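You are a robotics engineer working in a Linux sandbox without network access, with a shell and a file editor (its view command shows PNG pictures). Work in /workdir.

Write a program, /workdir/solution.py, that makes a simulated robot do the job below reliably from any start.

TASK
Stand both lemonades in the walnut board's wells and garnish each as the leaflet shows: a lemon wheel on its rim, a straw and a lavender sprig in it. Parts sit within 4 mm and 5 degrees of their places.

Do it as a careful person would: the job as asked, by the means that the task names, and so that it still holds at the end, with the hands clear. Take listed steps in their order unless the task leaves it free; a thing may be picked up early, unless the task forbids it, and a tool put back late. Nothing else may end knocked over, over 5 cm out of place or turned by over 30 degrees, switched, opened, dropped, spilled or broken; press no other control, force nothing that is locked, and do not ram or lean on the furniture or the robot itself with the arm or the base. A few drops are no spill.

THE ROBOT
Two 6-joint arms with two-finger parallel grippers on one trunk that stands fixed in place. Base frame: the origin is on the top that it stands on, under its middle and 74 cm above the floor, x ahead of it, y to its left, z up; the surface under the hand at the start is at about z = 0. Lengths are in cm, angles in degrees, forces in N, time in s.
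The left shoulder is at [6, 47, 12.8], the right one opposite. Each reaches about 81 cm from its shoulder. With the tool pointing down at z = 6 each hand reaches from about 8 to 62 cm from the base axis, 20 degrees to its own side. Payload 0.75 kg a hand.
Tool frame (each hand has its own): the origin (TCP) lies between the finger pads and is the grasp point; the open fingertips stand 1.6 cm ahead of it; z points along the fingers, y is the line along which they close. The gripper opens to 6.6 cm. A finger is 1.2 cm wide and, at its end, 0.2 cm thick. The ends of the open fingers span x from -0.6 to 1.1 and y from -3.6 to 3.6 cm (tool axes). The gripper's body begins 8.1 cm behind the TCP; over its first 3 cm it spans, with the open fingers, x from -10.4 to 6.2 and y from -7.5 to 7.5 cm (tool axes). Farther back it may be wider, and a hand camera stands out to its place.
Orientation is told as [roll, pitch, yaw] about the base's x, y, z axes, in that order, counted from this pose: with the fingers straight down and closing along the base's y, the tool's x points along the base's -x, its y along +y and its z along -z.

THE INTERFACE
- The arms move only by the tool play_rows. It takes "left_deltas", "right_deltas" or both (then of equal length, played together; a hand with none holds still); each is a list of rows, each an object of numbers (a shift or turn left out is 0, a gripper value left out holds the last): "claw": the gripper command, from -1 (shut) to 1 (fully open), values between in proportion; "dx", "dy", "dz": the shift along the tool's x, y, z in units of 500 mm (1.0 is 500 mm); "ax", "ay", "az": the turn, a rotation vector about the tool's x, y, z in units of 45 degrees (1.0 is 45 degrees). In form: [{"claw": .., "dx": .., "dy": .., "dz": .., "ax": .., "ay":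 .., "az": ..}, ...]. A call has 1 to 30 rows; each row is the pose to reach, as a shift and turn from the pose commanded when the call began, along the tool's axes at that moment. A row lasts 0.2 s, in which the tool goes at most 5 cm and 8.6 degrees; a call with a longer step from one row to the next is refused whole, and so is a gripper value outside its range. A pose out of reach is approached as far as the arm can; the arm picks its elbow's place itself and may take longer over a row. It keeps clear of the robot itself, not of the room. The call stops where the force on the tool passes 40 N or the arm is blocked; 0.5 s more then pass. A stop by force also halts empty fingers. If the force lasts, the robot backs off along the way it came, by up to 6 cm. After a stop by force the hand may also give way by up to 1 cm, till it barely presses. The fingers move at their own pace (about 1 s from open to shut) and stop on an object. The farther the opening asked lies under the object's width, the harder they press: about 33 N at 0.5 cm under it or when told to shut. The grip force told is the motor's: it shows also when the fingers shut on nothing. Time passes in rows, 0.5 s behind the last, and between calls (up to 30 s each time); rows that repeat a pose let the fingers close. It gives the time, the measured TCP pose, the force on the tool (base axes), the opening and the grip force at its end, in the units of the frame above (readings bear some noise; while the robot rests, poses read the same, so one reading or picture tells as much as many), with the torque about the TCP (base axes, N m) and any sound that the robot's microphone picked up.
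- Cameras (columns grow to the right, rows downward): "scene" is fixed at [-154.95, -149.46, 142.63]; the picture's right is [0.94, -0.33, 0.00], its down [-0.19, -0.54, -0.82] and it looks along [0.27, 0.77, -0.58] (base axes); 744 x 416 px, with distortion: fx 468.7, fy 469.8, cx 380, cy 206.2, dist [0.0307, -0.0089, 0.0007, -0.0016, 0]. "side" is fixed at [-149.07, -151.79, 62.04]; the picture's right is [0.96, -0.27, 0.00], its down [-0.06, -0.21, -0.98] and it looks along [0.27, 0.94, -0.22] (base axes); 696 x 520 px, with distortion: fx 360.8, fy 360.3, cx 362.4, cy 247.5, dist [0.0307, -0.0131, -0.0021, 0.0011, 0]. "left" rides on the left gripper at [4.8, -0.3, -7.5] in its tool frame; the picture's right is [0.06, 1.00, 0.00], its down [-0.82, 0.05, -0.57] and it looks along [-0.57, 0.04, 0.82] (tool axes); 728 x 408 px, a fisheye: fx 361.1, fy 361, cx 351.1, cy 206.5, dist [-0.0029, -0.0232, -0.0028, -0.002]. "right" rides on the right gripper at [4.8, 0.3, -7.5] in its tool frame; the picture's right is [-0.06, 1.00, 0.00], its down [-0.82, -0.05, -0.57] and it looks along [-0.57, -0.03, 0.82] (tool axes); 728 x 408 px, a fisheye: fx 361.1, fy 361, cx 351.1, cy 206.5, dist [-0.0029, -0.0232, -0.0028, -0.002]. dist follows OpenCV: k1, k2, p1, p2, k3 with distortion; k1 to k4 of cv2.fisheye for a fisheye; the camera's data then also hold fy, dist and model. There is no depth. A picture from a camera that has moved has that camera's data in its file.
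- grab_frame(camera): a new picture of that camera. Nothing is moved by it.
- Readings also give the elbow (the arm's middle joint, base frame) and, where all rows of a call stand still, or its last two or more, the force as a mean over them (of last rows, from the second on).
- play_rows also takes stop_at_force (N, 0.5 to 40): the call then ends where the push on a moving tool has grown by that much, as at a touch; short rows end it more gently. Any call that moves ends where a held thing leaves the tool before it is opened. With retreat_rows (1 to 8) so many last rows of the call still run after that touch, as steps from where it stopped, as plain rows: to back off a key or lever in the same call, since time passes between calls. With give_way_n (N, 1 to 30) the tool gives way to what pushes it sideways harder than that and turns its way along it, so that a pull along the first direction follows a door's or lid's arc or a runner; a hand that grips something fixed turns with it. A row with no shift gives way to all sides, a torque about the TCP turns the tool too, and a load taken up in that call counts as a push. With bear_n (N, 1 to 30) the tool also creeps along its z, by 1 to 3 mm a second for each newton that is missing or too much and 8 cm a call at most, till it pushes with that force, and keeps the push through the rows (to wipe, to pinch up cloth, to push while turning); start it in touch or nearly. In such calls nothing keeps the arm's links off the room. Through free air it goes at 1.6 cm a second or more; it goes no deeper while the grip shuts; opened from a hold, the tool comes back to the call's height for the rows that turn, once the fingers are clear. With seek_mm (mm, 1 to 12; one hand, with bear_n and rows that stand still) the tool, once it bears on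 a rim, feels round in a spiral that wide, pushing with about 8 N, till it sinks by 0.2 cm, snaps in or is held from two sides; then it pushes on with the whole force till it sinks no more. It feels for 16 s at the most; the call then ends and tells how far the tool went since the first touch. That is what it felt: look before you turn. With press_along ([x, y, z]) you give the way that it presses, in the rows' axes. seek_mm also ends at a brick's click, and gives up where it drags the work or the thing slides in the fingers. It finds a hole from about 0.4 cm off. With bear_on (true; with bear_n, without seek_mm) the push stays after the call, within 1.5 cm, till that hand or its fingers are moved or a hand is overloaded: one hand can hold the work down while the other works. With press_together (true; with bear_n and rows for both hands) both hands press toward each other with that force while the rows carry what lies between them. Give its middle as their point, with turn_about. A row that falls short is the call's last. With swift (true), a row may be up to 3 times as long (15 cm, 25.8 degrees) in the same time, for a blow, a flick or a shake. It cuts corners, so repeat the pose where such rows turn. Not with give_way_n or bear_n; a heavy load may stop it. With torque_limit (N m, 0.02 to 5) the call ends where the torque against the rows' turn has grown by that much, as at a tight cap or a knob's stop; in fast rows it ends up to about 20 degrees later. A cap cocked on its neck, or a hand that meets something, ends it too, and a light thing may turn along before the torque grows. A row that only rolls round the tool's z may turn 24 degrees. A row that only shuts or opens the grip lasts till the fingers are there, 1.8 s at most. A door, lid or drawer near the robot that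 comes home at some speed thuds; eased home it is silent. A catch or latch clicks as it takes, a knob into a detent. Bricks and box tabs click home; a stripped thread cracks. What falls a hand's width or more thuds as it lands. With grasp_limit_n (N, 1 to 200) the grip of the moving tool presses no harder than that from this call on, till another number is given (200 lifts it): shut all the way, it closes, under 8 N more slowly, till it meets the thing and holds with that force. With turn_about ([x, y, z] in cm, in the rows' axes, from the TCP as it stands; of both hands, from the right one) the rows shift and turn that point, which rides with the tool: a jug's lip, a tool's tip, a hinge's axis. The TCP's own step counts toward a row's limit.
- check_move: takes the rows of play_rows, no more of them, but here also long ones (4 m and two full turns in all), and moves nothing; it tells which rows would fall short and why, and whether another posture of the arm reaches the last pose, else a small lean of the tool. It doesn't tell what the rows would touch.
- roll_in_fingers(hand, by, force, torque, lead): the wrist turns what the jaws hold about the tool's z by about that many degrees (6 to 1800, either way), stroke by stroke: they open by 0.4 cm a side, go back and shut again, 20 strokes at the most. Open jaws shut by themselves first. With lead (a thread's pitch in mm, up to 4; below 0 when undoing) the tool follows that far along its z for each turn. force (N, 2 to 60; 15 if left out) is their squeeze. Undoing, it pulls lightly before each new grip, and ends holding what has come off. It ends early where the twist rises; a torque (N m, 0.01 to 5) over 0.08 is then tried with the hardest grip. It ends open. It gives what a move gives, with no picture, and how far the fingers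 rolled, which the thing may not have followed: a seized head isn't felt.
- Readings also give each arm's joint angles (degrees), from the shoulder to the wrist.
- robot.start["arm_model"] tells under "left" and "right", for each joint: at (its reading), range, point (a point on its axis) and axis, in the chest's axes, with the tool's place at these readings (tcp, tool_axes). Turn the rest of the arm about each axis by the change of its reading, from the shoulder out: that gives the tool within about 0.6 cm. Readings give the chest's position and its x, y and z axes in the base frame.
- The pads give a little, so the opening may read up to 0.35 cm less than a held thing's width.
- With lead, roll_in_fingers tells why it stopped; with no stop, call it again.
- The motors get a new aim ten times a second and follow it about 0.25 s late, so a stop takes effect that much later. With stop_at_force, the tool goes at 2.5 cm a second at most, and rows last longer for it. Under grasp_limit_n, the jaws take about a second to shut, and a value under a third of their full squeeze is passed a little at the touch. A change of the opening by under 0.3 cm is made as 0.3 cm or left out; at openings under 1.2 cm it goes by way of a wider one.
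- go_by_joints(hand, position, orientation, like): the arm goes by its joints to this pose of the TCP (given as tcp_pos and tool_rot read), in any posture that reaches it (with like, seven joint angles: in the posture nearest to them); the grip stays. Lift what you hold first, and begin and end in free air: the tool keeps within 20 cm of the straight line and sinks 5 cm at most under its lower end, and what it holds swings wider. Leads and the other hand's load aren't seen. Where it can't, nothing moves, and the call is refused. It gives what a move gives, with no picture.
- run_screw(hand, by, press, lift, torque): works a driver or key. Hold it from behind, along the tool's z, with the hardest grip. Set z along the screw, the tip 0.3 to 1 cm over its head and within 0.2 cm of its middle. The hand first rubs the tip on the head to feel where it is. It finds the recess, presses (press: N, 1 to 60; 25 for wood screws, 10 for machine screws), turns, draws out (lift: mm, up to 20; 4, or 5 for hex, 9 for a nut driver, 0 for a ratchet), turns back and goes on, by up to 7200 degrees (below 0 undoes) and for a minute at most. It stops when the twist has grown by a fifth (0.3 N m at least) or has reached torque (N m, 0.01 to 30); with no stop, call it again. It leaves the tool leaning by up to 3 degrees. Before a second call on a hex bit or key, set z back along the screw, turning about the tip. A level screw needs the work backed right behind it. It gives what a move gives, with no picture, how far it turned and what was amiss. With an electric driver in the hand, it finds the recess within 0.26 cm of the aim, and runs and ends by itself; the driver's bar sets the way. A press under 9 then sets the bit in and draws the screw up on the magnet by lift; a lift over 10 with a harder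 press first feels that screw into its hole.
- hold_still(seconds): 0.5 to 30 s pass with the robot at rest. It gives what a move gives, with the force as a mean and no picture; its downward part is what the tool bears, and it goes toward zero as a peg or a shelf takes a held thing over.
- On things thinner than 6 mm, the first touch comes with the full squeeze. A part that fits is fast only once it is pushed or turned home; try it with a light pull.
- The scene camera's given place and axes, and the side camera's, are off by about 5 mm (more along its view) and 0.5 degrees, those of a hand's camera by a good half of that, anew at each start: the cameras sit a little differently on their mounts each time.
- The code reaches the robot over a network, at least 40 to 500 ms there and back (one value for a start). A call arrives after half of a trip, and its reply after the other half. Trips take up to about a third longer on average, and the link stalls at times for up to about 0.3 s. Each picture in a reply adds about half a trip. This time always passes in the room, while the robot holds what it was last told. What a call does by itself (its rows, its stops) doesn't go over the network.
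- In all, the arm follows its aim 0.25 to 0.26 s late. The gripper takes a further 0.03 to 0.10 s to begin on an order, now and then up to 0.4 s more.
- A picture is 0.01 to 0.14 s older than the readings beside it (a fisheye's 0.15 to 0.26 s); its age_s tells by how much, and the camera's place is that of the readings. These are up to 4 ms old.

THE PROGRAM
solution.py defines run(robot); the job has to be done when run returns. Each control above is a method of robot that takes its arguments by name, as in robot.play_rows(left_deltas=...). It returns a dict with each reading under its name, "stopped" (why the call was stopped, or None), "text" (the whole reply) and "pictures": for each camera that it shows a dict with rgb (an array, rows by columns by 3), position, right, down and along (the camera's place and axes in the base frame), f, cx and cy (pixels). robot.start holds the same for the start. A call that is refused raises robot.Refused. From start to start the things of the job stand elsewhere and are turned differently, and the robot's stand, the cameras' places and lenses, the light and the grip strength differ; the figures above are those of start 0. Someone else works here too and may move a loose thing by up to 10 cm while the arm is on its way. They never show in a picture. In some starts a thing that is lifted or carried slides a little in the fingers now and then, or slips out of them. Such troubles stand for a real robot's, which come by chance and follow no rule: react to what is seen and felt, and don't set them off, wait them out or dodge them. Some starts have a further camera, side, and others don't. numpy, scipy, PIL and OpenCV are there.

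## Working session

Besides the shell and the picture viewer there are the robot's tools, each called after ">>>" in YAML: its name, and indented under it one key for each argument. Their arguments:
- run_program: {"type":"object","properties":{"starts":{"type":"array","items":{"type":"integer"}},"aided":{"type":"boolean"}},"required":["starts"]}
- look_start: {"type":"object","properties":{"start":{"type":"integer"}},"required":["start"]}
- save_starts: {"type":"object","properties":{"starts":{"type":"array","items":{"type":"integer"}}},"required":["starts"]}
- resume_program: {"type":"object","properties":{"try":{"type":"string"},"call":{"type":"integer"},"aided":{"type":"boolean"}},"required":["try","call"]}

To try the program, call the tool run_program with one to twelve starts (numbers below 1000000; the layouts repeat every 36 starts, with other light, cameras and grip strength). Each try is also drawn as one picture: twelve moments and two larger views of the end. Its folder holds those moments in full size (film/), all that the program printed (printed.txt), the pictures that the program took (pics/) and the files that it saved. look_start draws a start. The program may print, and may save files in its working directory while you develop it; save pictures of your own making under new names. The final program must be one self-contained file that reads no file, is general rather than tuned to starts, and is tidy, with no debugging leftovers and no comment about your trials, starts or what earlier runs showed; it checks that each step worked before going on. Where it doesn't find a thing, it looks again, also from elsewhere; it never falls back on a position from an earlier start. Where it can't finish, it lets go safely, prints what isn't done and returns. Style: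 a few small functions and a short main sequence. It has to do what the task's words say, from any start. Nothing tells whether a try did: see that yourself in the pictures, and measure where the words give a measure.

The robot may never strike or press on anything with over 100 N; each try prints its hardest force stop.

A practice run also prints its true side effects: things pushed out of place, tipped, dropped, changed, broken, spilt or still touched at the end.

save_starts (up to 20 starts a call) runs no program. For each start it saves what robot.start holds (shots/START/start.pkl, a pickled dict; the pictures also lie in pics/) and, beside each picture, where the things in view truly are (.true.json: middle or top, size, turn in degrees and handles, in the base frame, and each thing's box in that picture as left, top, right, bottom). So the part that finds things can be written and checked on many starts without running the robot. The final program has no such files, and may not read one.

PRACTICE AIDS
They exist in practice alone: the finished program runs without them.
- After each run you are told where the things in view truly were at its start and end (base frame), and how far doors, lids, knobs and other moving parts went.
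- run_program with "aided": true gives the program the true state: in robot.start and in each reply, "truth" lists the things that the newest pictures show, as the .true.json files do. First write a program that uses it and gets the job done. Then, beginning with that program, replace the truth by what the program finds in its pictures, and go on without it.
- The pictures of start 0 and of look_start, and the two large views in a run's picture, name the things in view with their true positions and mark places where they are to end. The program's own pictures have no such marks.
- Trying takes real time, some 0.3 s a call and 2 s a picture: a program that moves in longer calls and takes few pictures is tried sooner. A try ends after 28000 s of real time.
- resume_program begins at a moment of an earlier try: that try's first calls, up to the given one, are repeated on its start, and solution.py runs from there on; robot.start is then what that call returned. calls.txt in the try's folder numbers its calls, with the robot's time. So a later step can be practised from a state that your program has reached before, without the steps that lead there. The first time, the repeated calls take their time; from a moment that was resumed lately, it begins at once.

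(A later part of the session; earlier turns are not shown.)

```bash
cd /workdir; cat src/g_steps.py
```

```text
# ---------------------------------------------------------------- measuring from near by

WATCHING = spread(0.35, 0.6)  # a view that the things in it correct
FAR = 1.5, 0.8, 0.4, 0.15, 0.08  # reaches for a thing that may be well off its pose


def look_at(cell, arm, things, count=2, keep_off=()):
    """Pictures of some things, from near by and from directions that differ; the newest first.

    Each has as its companion a picture by the other hand.
    """
    marks = [thing.place(thing.marks()) for thing in things]
    obstacles = cell.obstacles(arm) + list(keep_off)
    poses, eyes, seen = vantages(arm, np.vstack(marks), (16, 36), obstacles, cell.screens(arm))
    shares = [part.mean(1) + 0.03 for part in np.split(seen, np.cumsum([len(points) for points in marks])[:-1], 1)]
    sights = eyes - np.vstack(marks).mean(0)
    worth = np.prod(shares, 0) / np.linalg.norm(sights, axis=1) / (1 + ((angle_between(sights, Z) - 62) / 30) ** 2)
    level = unit(sights * [1, 1, 0])
    apart = np.abs(np.cross(level[:, None], level)[..., 2])
    gain, chosen, views = np.max(worth * apart / (150 + effort(poses[:, None], poses)), 1), [], []
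    for _ in range(count):
        chosen.append(travel_to_best(arm, poses, worth * gain / (150 + effort(arm.pose, poses)), obstacles))
        gain = apart[chosen].min(0)
        views.insert(0, arm.look())
        if cell.other(arm).held:
            views[0].companion = cell.other(arm).look()
    return views


def sight(views, thing, prior):
    """Measure a thing as the newest view has it, which comes first."""
    fit = measure(views, [thing], [FIXED] + [STRAY] * (len(views) - 1) + [prior], FAR)
    if quality(fit) < 0.17 or quality(fit, views=0) < 0.12:
        raise Missing(f"the {thing.NAME} is not where it was")
    return fit.things[0]


def compare(cell, well, views, guesses, prior):
    """Measure a thing, from the best of some guesses, together with the board and what else is in place at a well."""
    keys = [key for key in cell.sound(*KINDS) if key[1] == well]
    others, watching = [cell.board] + [cell.placed[key] for key in keys], [WATCHING] * len(views)
    spreads = [FIXED] + [spread((0.2, 0.2, 0.05), 1.0 * (kind is Wheel)) for kind, _ in keys]
    if len(guesses) > 1:
        near = measure(views, others, watching + spreads).views
        fits = [measure(near, [guess], [FIXED] * len(views) + [prior], (1.2, 0.6, 0.3, 0.15)) for guess in guesses]
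        guesses = max(fits, key=quality).things
    fits = [measure(views, guesses + others, watching + [prior] + spreads, reaches) for reaches in (FAR, FAR[2:])]
    fit = max(fits, key=lambda fit: fit.hits.sum())
    if quality(fit, 1) < 0.1 and quality(fit, min(len(others), 2)) < 0.15:
        raise Missing("the board is not where it was")
    if quality(fit) < 0.14:
        raise Trouble(f"the {guesses[0].NAME} is not clearly seen at its place")
    cell.placed.update((key, thing) for key, thing in zip(keys, fit.things[2:]) if key[0] is not Wheel)
    return fit.things[0]


def drift(held, height, before, after):
    """How far a stick has moved at some height, across the fingers and along itself, between two pictures by that hand."""
    cells = grid((-1.5, -2), (1.5, 2), 0.01)
    points = held.place(height * Z) + cells[..., :1] * Y + cells[..., 1:] * held.R[:, 2]
    old, new = (view.at(held.HUE, view.pixels(view.tool[0] + points @ view.tool[1].T)) for view in (before, after))
    match = cv2.matchTemplate(np.float32(new), np.float32(old[40:-40, 80:-80]), cv2.TM_CCOEFF_NORMED)
    return (np.array(np.unravel_index(np.argmax(match), match.shape)) - (40, 80)) / 100


def crept(held, before, after):
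    """How a stick sits in the fingers in one picture by that hand, given how it sits in another.

    It may slide along itself and swing about the grip. A swing toward the camera shows as a drift down its lower part.
    """
    top, low = (drift(held, height, before, after) for height in held.WATCHED)
    if max(abs(top[0]), abs(low[0])) > 0.08:
        raise Trouble(f"the {held.NAME} has turned in the fingers")
    aside, up = (low - top) * (np.abs(low - top) > held.BLUR)
    ray, axis = held.place(held.WATCHED[1] * Z) - (before.p - before.tool[0]) @ before.tool[1], held.R[:, 2]
    swung = np.cross(aside * Y - up * ray / (ray @ axis), axis) / (held.GRIP - held.WATCHED[1])
    return held.moved(np.r_[top[1] * axis, np.degrees(swung)])


def plumb(cell, views, stick):
    """Measure a stick in the other hand finely. The straws that stand already show what is upright."""
    own, count, straws = views[0].companion, len(views), cell.sound(Straw)
    held = stick.seen_from(*own.tool)
    for view in views:
        then = crept(held, own, view.companion).carried(*view.companion.tool)
        view.lag = np.r_[then.p - stick.p, turned_by(then.R @ stick.R.T)]
    spreads = [spread(0.2, 1)] + [spread((0.2, 0.2, 0.1), 0)] * len(straws)
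    things = [stick.bare(), *straws.values(), cell.board]
    fit = measure(views, things, [WATCHING] * count + spreads + [FIXED], (0.6, 0.4, 0.25, 0.12))
    fit = measure(fit.views, fit.things[:-1], [spread(0.1, 0.3)] * count + spreads, (0.3, 0.15, 0.08, 0.05))
    if np.sqrt(np.diag(fit.covariance)[6 * count + 3:][:2]).max() > 0.35:
        raise Trouble(f"the {stick.NAME} is not clearly seen beside its glass")
    cell.placed.update(zip(straws, fit.things[1:]))
    return type(stick)(fit.things[0].p, fit.things[0].R)


def in_place(cell, thing, well):
    """Whether a measured thing is in its place. One that passed before the next part came gets the benefit of the doubt."""
    seat, middle = cell.seat(type(thing), well), thing.marks().mean(0)
    angle, doubt = angle_between(thing.R[:, 2], Z), 1
    if isinstance(thing, Wheel):
        twist = wrap(bearing(thing.R[:, 0]) - bearing(seat.R[:, 0]), 0, 180)
        angle = np.hypot(angle, 0.6 * twist)  # pictures tell a twist only roughly
        doubt = 1.5 if (Straw, well) in cell.placed else 1
    elif isinstance(thing, Straw) and angle < 2.5:
        doubt = 1.35 if (Sprig, well) in cell.placed else 1
    return angle < 4.8 and np.linalg.norm((thing.place(middle) - seat.place(middle)) @ seat.R / thing.LEEWAY) < doubt


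def inspect(cell, well):
    """Measure the parts at a well that have no verdict, and give them one; a bad one only after a second look."""
    kinds = [kind for kind in KINDS if (kind, well) in cell.placed and (kind, well) not in cell.verdicts]
    glass, views = cell.placed[Glass, well], []
    arm = max(cell.arms.values(), key=lambda arm: (not arm.held, np.linalg.norm(arm.tool[0] - glass.p)))
    toppled = [np.array([[*glass.p[:2], 4, 14, 18], [*glass.p[:2], 6.5, 18, 25]])] if (Straw, well) in cell.placed else []
    for _ in range(2):
        things = [cell.board if Glass in kinds else glass] + [cell.placed[kind, well] for kind in kinds]
        views = look_at(cell, arm, things, 3, toppled) + (views or [cell.other(arm).look()])
        for kind, thing in zip(kinds, things[1:]):
            thing = cell.placed[kind, well] = compare(cell, well, views, [thing] + thing.slumped(glass), kind.LOOSE)
            cell.verdicts[kind, well] = in_place(cell, thing, well)
            if cell.verdicts[kind, well] and kind is not Wheel:
                seat, middle = cell.seat(kind, well), thing.marks().mean(0)
                off = (thing.place(middle) - seat.place(middle)) * [1, 1, 0]
                cell.placed[kind, well] = kind(seat.p + off, swing(thing.R[:, 2], seat.R[:, 2]) @ thing.R)
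        kinds = [kind for kind in kinds if not cell.verdicts[kind, well]]
        if not kinds:
            return
    print(*(f"{name_of(kind, well)} is not in its place" for kind in kinds), sep="\n")


# ---------------------------------------------------------------- taking and setting things

PINCH = np.array([0.35, 0, 1.05])  # where the fingers hold a thing, in tool axes


def hand_pose(arm, held, p, R):
    """The tool's pose at which a held thing has its grip point at p and the axes R."""
    axes = R @ held.R.T
    return pose_of(arm.hand, p - axes @ held.p, axes)


def stances(arm, held, thing, spins, way, obstacles, whim, costs=0):
    """From which sides the open hand can have hold of a thing, also at some shifts from there. A whim varies the choice.

    Gives a few that differ, the best first: how badly each goes, and the thing turned to suit.
    How near the hand may come to the first obstacle, the robot's own body, is left to the robot.
    """
    R = thing.R @ about(Z, spins)
    poses = hand_pose(arm, held, thing.p, R)
    sweep = np.array([backed(poses, back) for back in (0, 2, 5, 9)] +
                     [shifted(poses, by * [1, 1, share]) for by in way for share in (0.3, 0.6, 1)])
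    clear, room = clearance(arm, sweep, obstacles, thing.WIDE).min(0), joint_room(arm, sweep).min(0)
    cost = costs + np.sum(np.maximum(3 - clear, 0) ** 2, -1) + 0.02 * np.maximum(15 - room, 0) ** 2
    cost += 1e-4 * np.sum(arm.joints(poses)[:, 3::2] ** 2, -1) + min(whim, 2) * RANDOM.random(len(cost))
    score = (clear[:, 1:].min(-1) > 0) * (room > 1) / (1 + cost)
    best = [int(i) for _, _, i in peaks(score, np.c_[heading(spins)[:, :2], range(len(R))], 3, 0.5)]
    return [(cost[i], type(thing)(thing.p, R[i])) for i in best]


def settings(cell, arm, held, well, obstacles, whim=0):
    """The stances for setting a held thing at a well."""
    seat, way = cell.seat(type(held), well), cell.offset(well, held.STAGES)
    return stances(arm, held, seat, held.SIDES, way, obstacles, whim, held.COSTS)


def grasps_for(cell, arm, thing, well, obstacles):
    """Grasps for both taking a thing and setting it, the best first.

    Each has the thing turned to suit, and the thing in tool axes before (met) and after (held) the pads have righted it.
    """
    kind, grasps = type(thing), []
    way, whim = cell.way_out(thing, well), cell.setbacks[kind, well]
    for pitch in kind.PITCHES:
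        held = kind(PINCH, axes_of(np.array([0, 0, 0, 0, pitch, 0.0])).T)
        for (second, _), tilt in product(settings(cell, arm, held, well, obstacles)[:1], kind.TILTS):
            met = kind(PINCH, held.R @ about(X, tilt))
            for first, turned in stances(arm, met, thing, kind.SPINS, way, obstacles, whim, kind.HARMS):
                cost = first + second + 0.05 * abs(pitch - kind.PITCHES[0]) + 0.15 * abs(tilt)
                grasps.append(SimpleNamespace(cost=cost, turned=turned, met=met, held=held))
    return sorted(grasps, key=lambda grasp: grasp.cost)


def close_in(arm, met, thing, views, prior):
    """Bring the open fingers round a thing, measuring it anew on the way, and grip it."""
    for back in (4.5, 2, 0):
        views = [arm.look()] + views
        thing = sight(views, thing, prior)
        goal = backed(hand_pose(arm, met, thing.p, thing.R), back)
        arm.settle(goal, 0.25 if back else 0.1, tries=4)
        if np.linalg.norm(arm.tool[0] - goal[:3]) > 0.6:
            raise Trouble(f"something keeps the fingers from the {thing.NAME}")
    arm.grip(thing.GAP, thing.GAP, force=thing.FORCE)
    if arm.squeeze < 1.2 or not 0.15 < arm.gap < thing.GAP + 0.95:
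        raise Missing(f"the fingers have missed the {thing.NAME}")
    return thing


def take(cell, arm, known, well, prior):
    """Look at a thing, grip it so that it can be set at a well, and lift it."""
    arm.grip(OPEN)
    views = look_at(cell, arm, [known])
    thing = sight(views, known, prior)
    arm.grip(thing.WIDE)
    grasps, lift = grasps_for(cell, arm, thing, well, cell.obstacles(arm, known)), cell.way_out(thing, well)[-1]
    poses = [hand_pose(arm, grasp.met, thing.p, grasp.turned.R) for grasp in grasps]
    ways = [[backed(pose, 9), *shifted(np.array([backed(pose, 9), pose, shifted(pose, lift)]), SIDE[arm.hand] * Y)]
            for pose in poses]
    grasp, start = grasps[travel(arm, ways, cell.obstacles(arm))], arm.pose
    arm.spin = grasp.turned.R.T @ thing.R
    try:
        thing = close_in(arm, grasp.met, grasp.turned, views, prior)
    except Trouble:
        arm.grip(thing.WIDE)
        arm.move(start, step=1)
        raise
    way = [shifted(arm.pose, by) for by in cell.way_out(thing, well)]
    cell.forget(known)
    arm.held, arm.origin = grasp.held, (way[-1], arm.pose)
    arm.move(*way, step=0.6)


def pick(cell, kind, well):
    """Take a thing for a well: the one that is there already, with either hand, else the handiest one in stock."""
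    if (kind, well) in cell.placed:
        options = [(arm, cell.placed[kind, well]) for arm in cell.arms.values() if not arm.held]
        prior = kind.LOOSE
        cell.setbacks[kind, well] += 1
        cell.verdicts.pop((kind, well), None)
        cell.disturb(well)
    else:
        options = [(cell.arms[kind.HAND], thing) for thing in cell.stock if type(thing) is kind]
        prior = kind.SPREAD
    if not options:
        raise Missing(f"no {kind.NAME} is to be seen")
    for arm, _ in options:
        cell.park(cell.other(arm))
    grasps = [grasps_for(cell, arm, thing, well, cell.obstacles(arm, thing)) for arm, thing in options]
    costs = [each[0].cost if each else np.inf for each in grasps]
    take(cell, *options[np.argmin(costs)], well, prior)


def let_go(cell, arm):
    """Open the fingers little by little, and draw them back."""
    thing, arm.held = arm.held.carried(*arm.tool), None
    cell.note(type(thing)(thing.p, thing.R @ arm.spin))
    arm.grip(*(arm.gap + 0.42 * np.arange(1, 4)), thing.WIDE)
    arm.move(backed(arm.pose, 8), step=0.8)
    arm.grip(OPEN)


def put_back(cell, arm):
    """Return a held thing to where it was taken from."""
    travel(arm, arm.origin[:1], cell.obstacles(arm))
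    arm.settle(arm.origin[0])
    arm.move(arm.origin[1], step=0.4)
    let_go(cell, arm)


def watch(cell, arm, well, goal):
    """Measure how a glass or wheel sits in the fingers, against its place, with pictures by both hands."""
    thing = arm.held.carried(*arm.tool)
    way = np.vstack([np.linspace(arm.pose, goal, 4), [backed(goal, 8)]])
    base = cell.board if isinstance(thing, Glass) else cell.placed[Glass, well]
    views = look_at(cell, cell.other(arm), [thing, base], 2, [as_obstacle(*arm.balls(way, OPEN))])
    guesses = [arm.held.slid(-down).carried(*arm.tool) for down in thing.SLIDES]
    thing = compare(cell, well, views + [views[0].companion], guesses, thing.HELD)
    arm.held = thing.seen_from(*arm.tool)
    return thing


def fit_in(cell, arm, well, pose_at):
    """Lower a glass into its well, or a wheel onto its rim, stage by stage."""
    kind = type(arm.held)
    if kind is Wheel:
        arm.grip(kind.GAP, kind.GAP, force=kind.FIRM)
    for stage in kind.STAGES[:-1]:
        arm.settle(pose_at(stage))
        watch(cell, arm, well, pose_at(0 * Z))
        arm.settle(pose_at(stage), 0.07)
    arm.settle(pose_at(kind.STAGES[-1]), 0.1, tries=3, step=0.5)
    arm.move(pose_at(kind.DROP * Z), step=0.15)
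    if not in_place(cell, watch(cell, arm, well, pose_at(0 * Z)), well):
        raise Trouble(f"the {kind.NAME} did not go into its place")


def risk_of(cell, arm, well):
    """Above 1, the held stick may not stay in its place if it is let go now."""
    stick, seat, ends = arm.held.carried(*arm.tool), cell.seat(type(arm.held), well), np.outer([0, Straw.LENGTH], Z)
    return stick.risk(*(stick.place(ends) - seat.place(ends) - stick.DROP * Z) @ seat.R)


def track(arm, before):
    """Allow for how the held stick has crept since a picture by that hand. Gives the picture to go by from now on."""
    after = arm.look()
    held = crept(arm.held, before, after)
    if np.abs(held.place(0 * Z) - arm.held.place(0 * Z)).max() < 0.05:
        return before
    arm.held = held
    return after


def reckon(arm, head, foot):
    """Take the held sprig's head and foot to be off by so much."""
    change = np.r_[head, np.degrees(np.cross(Z, head - foot) / Sprig.GRIP)]
    arm.held = arm.held.carried(*arm.tool).moved(change).seen_from(*arm.tool)


def stays(arm, seat):
    """Ease the fingers off a sprig, and tell whether to leave it so.

    If its head follows one of them, its foot is off the other way. It is then gripped again, unless it has slid
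    toward the fingertips, which would wedge it against the straw.
    """
    held, across, jaws, arm.held = arm.held, seat.R[:, 0], arm.tool[1][:, 1], None
    arm.grip(1.35)
    before = arm.look()
    arm.grip(1.75, 1.75)
    after = arm.look()
    moved = drift(held, held.GRIP - 2.2, before, after)[0] + (after.tool[0] - before.tool[0]) @ jaws
    slid, sunk = moved / (across @ jaws), (seat.p - held.carried(*arm.tool).p) * Z
    arm.held = held
    if abs(moved) < 0.08 or slid * across @ arm.tool[1][:, 2] > 0.04:
        return True
    arm.grip(held.GAP, held.GAP, force=held.FORCE)
    reckon(arm, sunk + slid * across - moved * jaws, sunk - 0.2 * np.sign(slid) * across)
    return False


def measure_held(cell, arm, well):
    """Measure a stick beside its glass, where all of it shows. Gives a picture of how it then sits in the fingers."""
    neighbours = [thing for (_, at), thing in cell.sound(Glass, Straw).items() if at == well]
    views = look_at(cell, cell.other(arm), [arm.held.carried(*arm.tool).bare(), *neighbours], 6)
    stick = compare(cell, well, views + [views[0].companion], [arm.held.carried(*arm.tool)], arm.held.HELD)
    arm.held = plumb(cell, views, stick).seen_from(*arm.tool)
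    cell.park(cell.other(arm))
    return views[0].companion


def stand_in(cell, arm, well, pose_at):
    """Hold a stick just above its glass's bottom. A sprig is set to err toward the side where it can be caught."""
    kind, (_, beside, high, over, low) = type(arm.held), arm.held.STAGES
    arm.settle(pose_at(beside), 0.2)
    before, seat = measure_held(cell, arm, well), cell.seat(kind, well)
    if kind is Sprig:
        wedging = seat.R[:, 0] * np.clip(4 * seat.R[:, 0] @ arm.tool[1][:, 2], -1, 1)
        reckon(arm, 0.06 * wedging, -0.11 * wedging)
    arm.move(pose_at(high), step=1.2)
    arm.settle(pose_at(over), 0.15, tries=3)
    arm.settle(pose_at(low), 0.15, tries=2, step=0.6)
    for tries in range(40):
        goal = pose_at(kind.DROP * Z)
        arm.move(run_up(arm, pose_at(low), goal, cell.obstacles(arm)), goal, step=0.7)
        if risk_of(cell, arm, well) < 1 + tries / 40:
            before = track(arm, before)
            if risk_of(cell, arm, well) < 1.4 + tries / 40:
                if kind is Straw or stays(arm, seat):
                    return
                before = arm.look()
    raise Trouble(f"the arm does not come to rest with the {kind.NAME} at its place")


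def place(cell, arm, well):
    """Bring the held thing to its place and let go of it there; if that goes amiss, lift it clear again."""
    def pose_at(stage, turned=None):
        seat, R = cell.seat(kind, well), (turned or chosen).R
        return hand_pose(arm, arm.held, seat.p + cell.offset(well, stage), swing(R[:, 2], seat.R[:, 2]) @ R)

    kind = type(arm.held)
    cell.park(cell.other(arm))
    obstacles = cell.obstacles(arm)
    sides = settings(cell, arm, arm.held, well, obstacles, cell.setbacks[kind, well])
    _, chosen = sides[travel(arm, [[pose_at(stage, turned) for stage in kind.STAGES] for _, turned in sides], obstacles)]
    clear = pose_at(kind.STAGES[:, 2].max() * Z)[2]
    try:
        (stand_in if issubclass(kind, Stick) else fit_in)(cell, arm, well, pose_at)
    except Slipped:
        raise
    except Trouble:
        cell.disturb(well)
        aside = shifted(arm.pose, cell.offset(well, kind.STAGES[-1]))
        arm.move(aside, np.r_[aside[:2], max(clear, aside[2]), aside[3:]], step=0.6)
        raise
    let_go(cell, arm)
```

```bash
cd /workdir; cat src/z_main.py src/f_cell.py
```

```text
# ---------------------------------------------------------------- the job

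# In the leaflet's order; each arm serves the well that is farther from it first.
PARTS = [(Glass, RIGHT_WELL), (Glass, LEFT_WELL), (Wheel, LEFT_WELL), (Wheel, RIGHT_WELL),
         (Straw, LEFT_WELL), (Straw, RIGHT_WELL), (Sprig, RIGHT_WELL), (Sprig, LEFT_WELL)]
PATIENCE = 9  # setbacks after which a part is left as it is


def advance(cell, kind, well):
    """Take the next step toward having one part in its place. Only a sprig may wait in a hand meanwhile."""
    holder = next((arm for arm in cell.arms.values() if type(arm.held) is kind), None)
    loaded = [arm for arm in cell.arms.values() if arm.held]
    if (kind, well) in cell.placed and (kind, well) not in cell.verdicts:
        inspect(cell, well)
    elif holder and (kind, well) not in cell.placed:
        place(cell, holder, well)
    elif holder or any(type(arm.held) is not Sprig for arm in loaded):
        put_back(cell, holder or next(arm for arm in loaded if type(arm.held) is not Sprig))
    elif kind is Straw and (Sprig, well) in cell.placed and not loaded:
        pick(cell, Sprig, well)
    else:
        pick(cell, kind, well)


def recover(cell, kind, trouble):
    """Find out how things stand after a step has failed."""
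    if isinstance(trouble, Slipped):
        arm, thing = trouble.arm, trouble.thing
        arm.grip(OPEN)
        arm.move(backed(arm.pose, 6), step=0.8)
        if not cell.note(thing):
            search(cell, type(thing))
    elif isinstance(trouble, Missing):
        search(cell, kind)


def open_parts(cell):
    """The parts that are not known to be in place and can still be worked on."""
    return [(kind, well) for kind, well in PARTS if not cell.verdicts.get((kind, well))
            and cell.setbacks[kind, well] < PATIENCE and (kind is Glass or cell.verdicts.get((Glass, well)))]


def attempt(step, *arguments):
    """Take a step; gives what went wrong, if anything did."""
    try:
        step(*arguments)
    except Trouble as trouble:
        print(trouble)
        return trouble


def assemble(cell):
    while open_parts(cell):
        kind, well = open_parts(cell)[0]
        trouble = attempt(advance, cell, kind, well)
        if trouble:
            cell.setbacks[kind, well] += 1
            attempt(recover, cell, kind, trouble)


def review(cell):
    """Check all the garnish and mend what is amiss, until a round has needed no mending."""
    setbacks = None
    while setbacks != cell.setbacks:
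        setbacks = cell.setbacks.copy()
        for kind, well in cell.sound(Wheel, Straw, Sprig):
            cell.disturb(well, [kind])
        assemble(cell)


def run(robot):
    cell = Cell(robot)
    for arm in cell.arms.values():
        attempt(arm.move, shifted(arm.pose, 6 * arm.homeward + (30.5 - arm.pose[2]) * Z))
    if any(attempt(get_ready, cell) is None for _ in range(3)):
        assemble(cell)
        review(cell)
    for arm in cell.arms.values():
        if arm.held:
            attempt(put_back, cell, arm)
        attempt(cell.park, arm)
    for kind, well in PARTS:
        if not cell.verdicts.get((kind, well)):
            print(f"Not done: {name_of(kind, well)} is not seen in its place.")


# ---------------------------------------------------------------- the work place

LEFT_WELL, RIGHT_WELL = 0, 1
REGIONS = {"left": ((-14, -12), (46, 48)), "right": ((-14, -48), (48, 12))}  # where each hand's things may stand


def name_of(kind, well):
    return f"the {('left', 'right')[well]} {kind.NAME}"


class Cell:
    """Both arms and all that is known about the things on the table."""

    def __init__(self, robot):
        self.arms = {hand: Arm(robot, hand) for hand in SIDE}
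        self.board, self.stock, self.stands = None, [], []
        self.placed, self.verdicts, self.setbacks = {}, {}, Counter()  # by kind and well

    def other(self, arm):
        return next(other for other in self.arms.values() if other is not arm)

    def screens(self, arm, *ignored):
        """What may stand in the line of sight of an arm's camera."""
        other, things = self.other(arm), [self.board, *self.stock, *self.placed.values()]
        balls = [other.balls(other.pose)] + [thing.balls() for thing in things if thing and thing not in ignored]
        return [MAST, *self.stands, *(as_obstacle(*each) for each in balls)]

    def obstacles(self, arm, *ignored):
        return [ARM_BASES, TABLE, LEAFLET_ZONE, *self.screens(arm, *ignored)]

    def park(self, arm):
        """Take a hand up and to its own side."""
        side = SIDE[arm.hand]
        x, y, yaw, pitch = (27, 25, -40, arm.upright_pitch) if arm.held else (19, 38, -50, 10)
        goals = [np.array([x, y * side, z, yaw * side, pitch, 0.0]) for z in (33, 38)]
        if effort(arm.pose, goals[0]) > 2:
            travel(arm, goals, self.obstacles(arm))

    def rise(self, arm):
        """Take a hand straight up over all things, as far as that goes."""
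        goals = [shifted(arm.pose, max(33 - arm.pose[2], 0) * (Z + share * arm.homeward)) for share in (0, 0.3, 0.6)]
        try:
            travel(arm, [goal for goal in goals if joint_room(arm, goal) > 0], self.obstacles(arm))
        except Trouble:
            self.park(arm)

    def sound(self, *kinds):
        """The parts of some kinds that are known to be in place, by kind and well."""
        return {key: self.placed[key] for key in product(kinds, (LEFT_WELL, RIGHT_WELL)) if self.verdicts.get(key)}

    def disturb(self, well, kinds=(Straw, Sprig)):
        """Work at a glass may have upset its garnish."""
        for kind in kinds:
            self.verdicts.pop((kind, well), None)

    def forget(self, thing):
        self.stock = [other for other in self.stock if other is not thing]
        self.placed = {key: other for key, other in self.placed.items() if other is not thing}

    def note(self, thing):
        """Remember a thing that has left the fingers. Tells if that was at a place of its kind."""
        kind = type(thing)
        for well in (LEFT_WELL, RIGHT_WELL):
            if (kind, well) not in self.placed and (kind is Glass or (Glass, well) in self.placed):
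                seat = self.seat(kind, well)
                off = thing.place(0 * Z) - seat.place(0 * Z)
                if np.hypot(*off[:2]) < 2.5:
                    self.placed[kind, well] = thing if off[2] < 0.5 else thing.moved(np.r_[-off[2] * Z, 0, 0, 0])
                    self.disturb(well)
                    return True
        self.stock.append(thing)
        return False

    def offset(self, well, parts):
        """A shift given as (outward, back, up) at a well."""
        return (np.array(parts) * [np.sign(Board.WELLS[well, 0]), -1, 1]) @ self.board.R.T

    def way_out(self, thing, well):
        """Shifts that lift a thing for a well clear of where it is. A stick that leans by the wheel is eased off it."""
        axis = thing.R[:, 2]
        if (type(thing), well) not in self.placed:
            return [thing.LIFT * axis]
        outward, back = self.offset(well, [X, Y]) @ (thing.p - self.placed[Glass, well].p)
        aside = self.offset(well, (-0.6, 0.5 * np.sign(back), 0)) * (isinstance(thing, Stick) and outward > 1)
        return [aside + 2.5 * axis, aside + thing.STAGES[:, 2].max() * axis]

    def seat(self, kind, well):
        """A thing of a kind in its place. A stick is to suit both the well and the glass, which has some play in it."""
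        middle = self.board.place(Board.WELLS[well])
        if kind is not Glass:
            middle += (self.placed[Glass, well].place(0 * Z) - middle) * (1 if kind is Wheel else 0.5)
        foot, R = np.r_[middle[:2], Board.FLOOR] + self.offset(well, kind.SEAT), self.board.R
        if kind is Sprig:
            straw = self.placed[Straw, well] if self.verdicts.get((Straw, well)) else self.seat(Straw, well)
            top, back = straw.place(Straw.LENGTH * Z), self.offset(well, Y)
            foot = foot - max(Sprig.SPAN - (top - foot) @ back, 0) * back
            reach = top - foot
            R = swing(Z, unit(reach - Sprig.TOUCH * unit(reach * [1, 1, 0]))) @ about(Z, bearing(reach) + 90)
        return kind(foot + kind.GRIP * R[:, 2], R)


def first_sighting(cell, arm):
    """Look for the board from one high place after another."""
    side = SIDE[arm.hand]
    for pose in ([19, 26, 31, -88, -5, 0], [24, 22, 30, -80, -8, 0], [15, 24, 31, -95, -5, 0], [16, 34, 34, -85, 0, 0]):
        travel(arm, [np.array(pose, float) * [1, side, 1, side, 1, 1]], cell.obstacles(arm) + [UNSURVEYED])
        view = arm.look()
        sighting = sight_board(view, spot_board(view))
        if sighting:
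            return view, sighting
    raise Trouble("the board is not to be seen")


def calibrate_arm(cell, arm, sightings, count=9):
    """Photograph the board from postures that differ as much as can be, and fit the arm's errors to that."""
    view, sighting = first_sighting(cell, arm)
    views = []
    for _ in range(2 * count):
        views.append(view)
        if sighting:
            sightings.append((arm, view.q, sighting[1]))
            fit_mount(arm, views)
            cell.board = calibrate(list(cell.arms.values()), sightings, cell.board or sighting[0])
        if sum(owner is arm for owner, _, _ in sightings) >= count:
            return views
        obstacles = cell.obstacles(arm) + [UNSURVEYED]
        poses, _, seen = vantages(arm, cell.board.place(Board.MARKS), (36, 52), obstacles, cell.screens(arm))
        novelty = np.linalg.norm((arm.joints(poses)[:, None] - [v.q for v in views]) * [2, 1.5, 1, 1, 1, 0.4], axis=-1)
        travel_to_best(arm, poses, novelty.min(1) - 0.3 * effort(arm.pose, poses) + 100 * seen.sum(1), obstacles)
        view = arm.look()
        sighting = sight_board(view, [cell.board] + spot_board(view, 1))
    raise Trouble("the board was seen too seldom to calibrate the arm")


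def get_ready(cell):
    """Calibrate both arms and find the things."""
    for arm in cell.arms.values():
        cell.park(arm)
    sightings, taken = [], []
    for arm in cell.arms.values():
        taken += [(arm, view) for view in calibrate_arm(cell, arm, sightings)]
        cell.park(arm)
    views = [arm.view_of(view.picture, view.q, view.gap) for arm, view in taken]
    for arm in cell.arms.values():
        survey(cell, arm, views)
        cell.park(arm)


def look_round(cell, arm, views):
    """Take a picture, from above all things, of that part of the arm's side which the views show least."""
    cells = grid(*REGIONS[arm.hand], 5)[1:-1, 1:-1].reshape(-1, 2)
    points = np.c_[cells, RANDOM.uniform(5, 20, len(cells))]
    count = sum(view.shows(view.pixels(points)) * (np.linalg.norm(points - view.p, axis=1) < 50) for view in views)
    obstacles = cell.obstacles(arm) + [UNSURVEYED]
    poses, eyes, seen = vantages(arm, points, (25, 45), obstacles, [], 8000)
    fresh = np.min([np.linalg.norm(eyes - view.p, axis=1) for view in views] + [np.full(len(eyes), 15)], 0)
    travel_to_best(arm, poses, (seen / (1 + count) ** 2).sum(1) * fresh / (60 + effort(arm.pose, poses)), obstacles)
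    return arm.look()


def find_stock(cell, kind, views):
    """The things of a kind that wait to be placed, as far as the views show them; and whether these are all."""
    known = [thing for thing in cell.placed.values() if type(thing) is kind]
    found = []
    for fit in spot(kind, views, *REGIONS[kind.HAND]):
        thing = fit.things[0]
        if quality(fit) > 0.3 and all(np.linalg.norm((thing.p - other.p)[:2]) > 3 for other in known + found):
            found.append(thing)
    return found[:2 - len(known)], len(known + found) >= 2


def survey(cell, arm, views=()):
    """Find the things on an arm's side, with as many new pictures as it takes."""
    views, kinds = list(views), [kind for kind in KINDS if kind.HAND == arm.hand]
    for count in range(1, 11):
        views.append(look_round(cell, arm, views))
        if count >= 3:
            found, complete = zip(*(find_stock(cell, kind, views) for kind in kinds))
            if all(complete):
                break
    cell.stock = [thing for thing in cell.stock if thing.HAND != arm.hand] + sum(found, [])
    cell.stands += [thing.stand()[None] for thing in sum(found, [])]


def find_board(cell, arm):
    """Seek the board anew; what is in place on it goes along with it."""
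    obstacles, old = cell.obstacles(arm) + [UNSURVEYED], cell.board
    poses, eyes, seen = vantages(arm, old.place(1.5 * Board.MARKS), (36, 52), obstacles, cell.screens(arm))
    travel_to_best(arm, poses, 30 * seen.sum(1) - angle_between(eyes - old.p, Z), obstacles)
    view = arm.look()
    fits = [measure([view], [guess], [STRAY, spread((2, 2, 0), (0, 0, 5))], (2, 1.2, 0.6, 0.3, 0.2))
            for guess in [old] + spot_board(view) if np.linalg.norm(guess.p - old.p) < 13]
    fit = max(fits, key=lambda fit: fit.hits.sum())
    new = Board(fit.things[0].p, about(Z, wrap(bearing(fit.things[0].R[:, 0]), bearing(old.R[:, 0]), 180)))
    moved = np.abs(new.place(Board.WELLS) - old.place(Board.WELLS)).max()
    if fit.hits.sum() > 60 and quality(fit) > 0.35 and moved > 0.7:
        cell.board = new
        cell.placed = {key: thing.seen_from(old.p, old.R).carried(new.p, new.R) for key, thing in cell.placed.items()}


def search(cell, kind):
    """Look again for the board, and for the things on the side of some kind if none is in that hand."""
    arm = cell.arms[kind.HAND]
    seeker = cell.other(arm) if arm.held else arm
    cell.rise(seeker)
    find_board(cell, seeker)
    if not arm.held:
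        survey(cell, arm)
```

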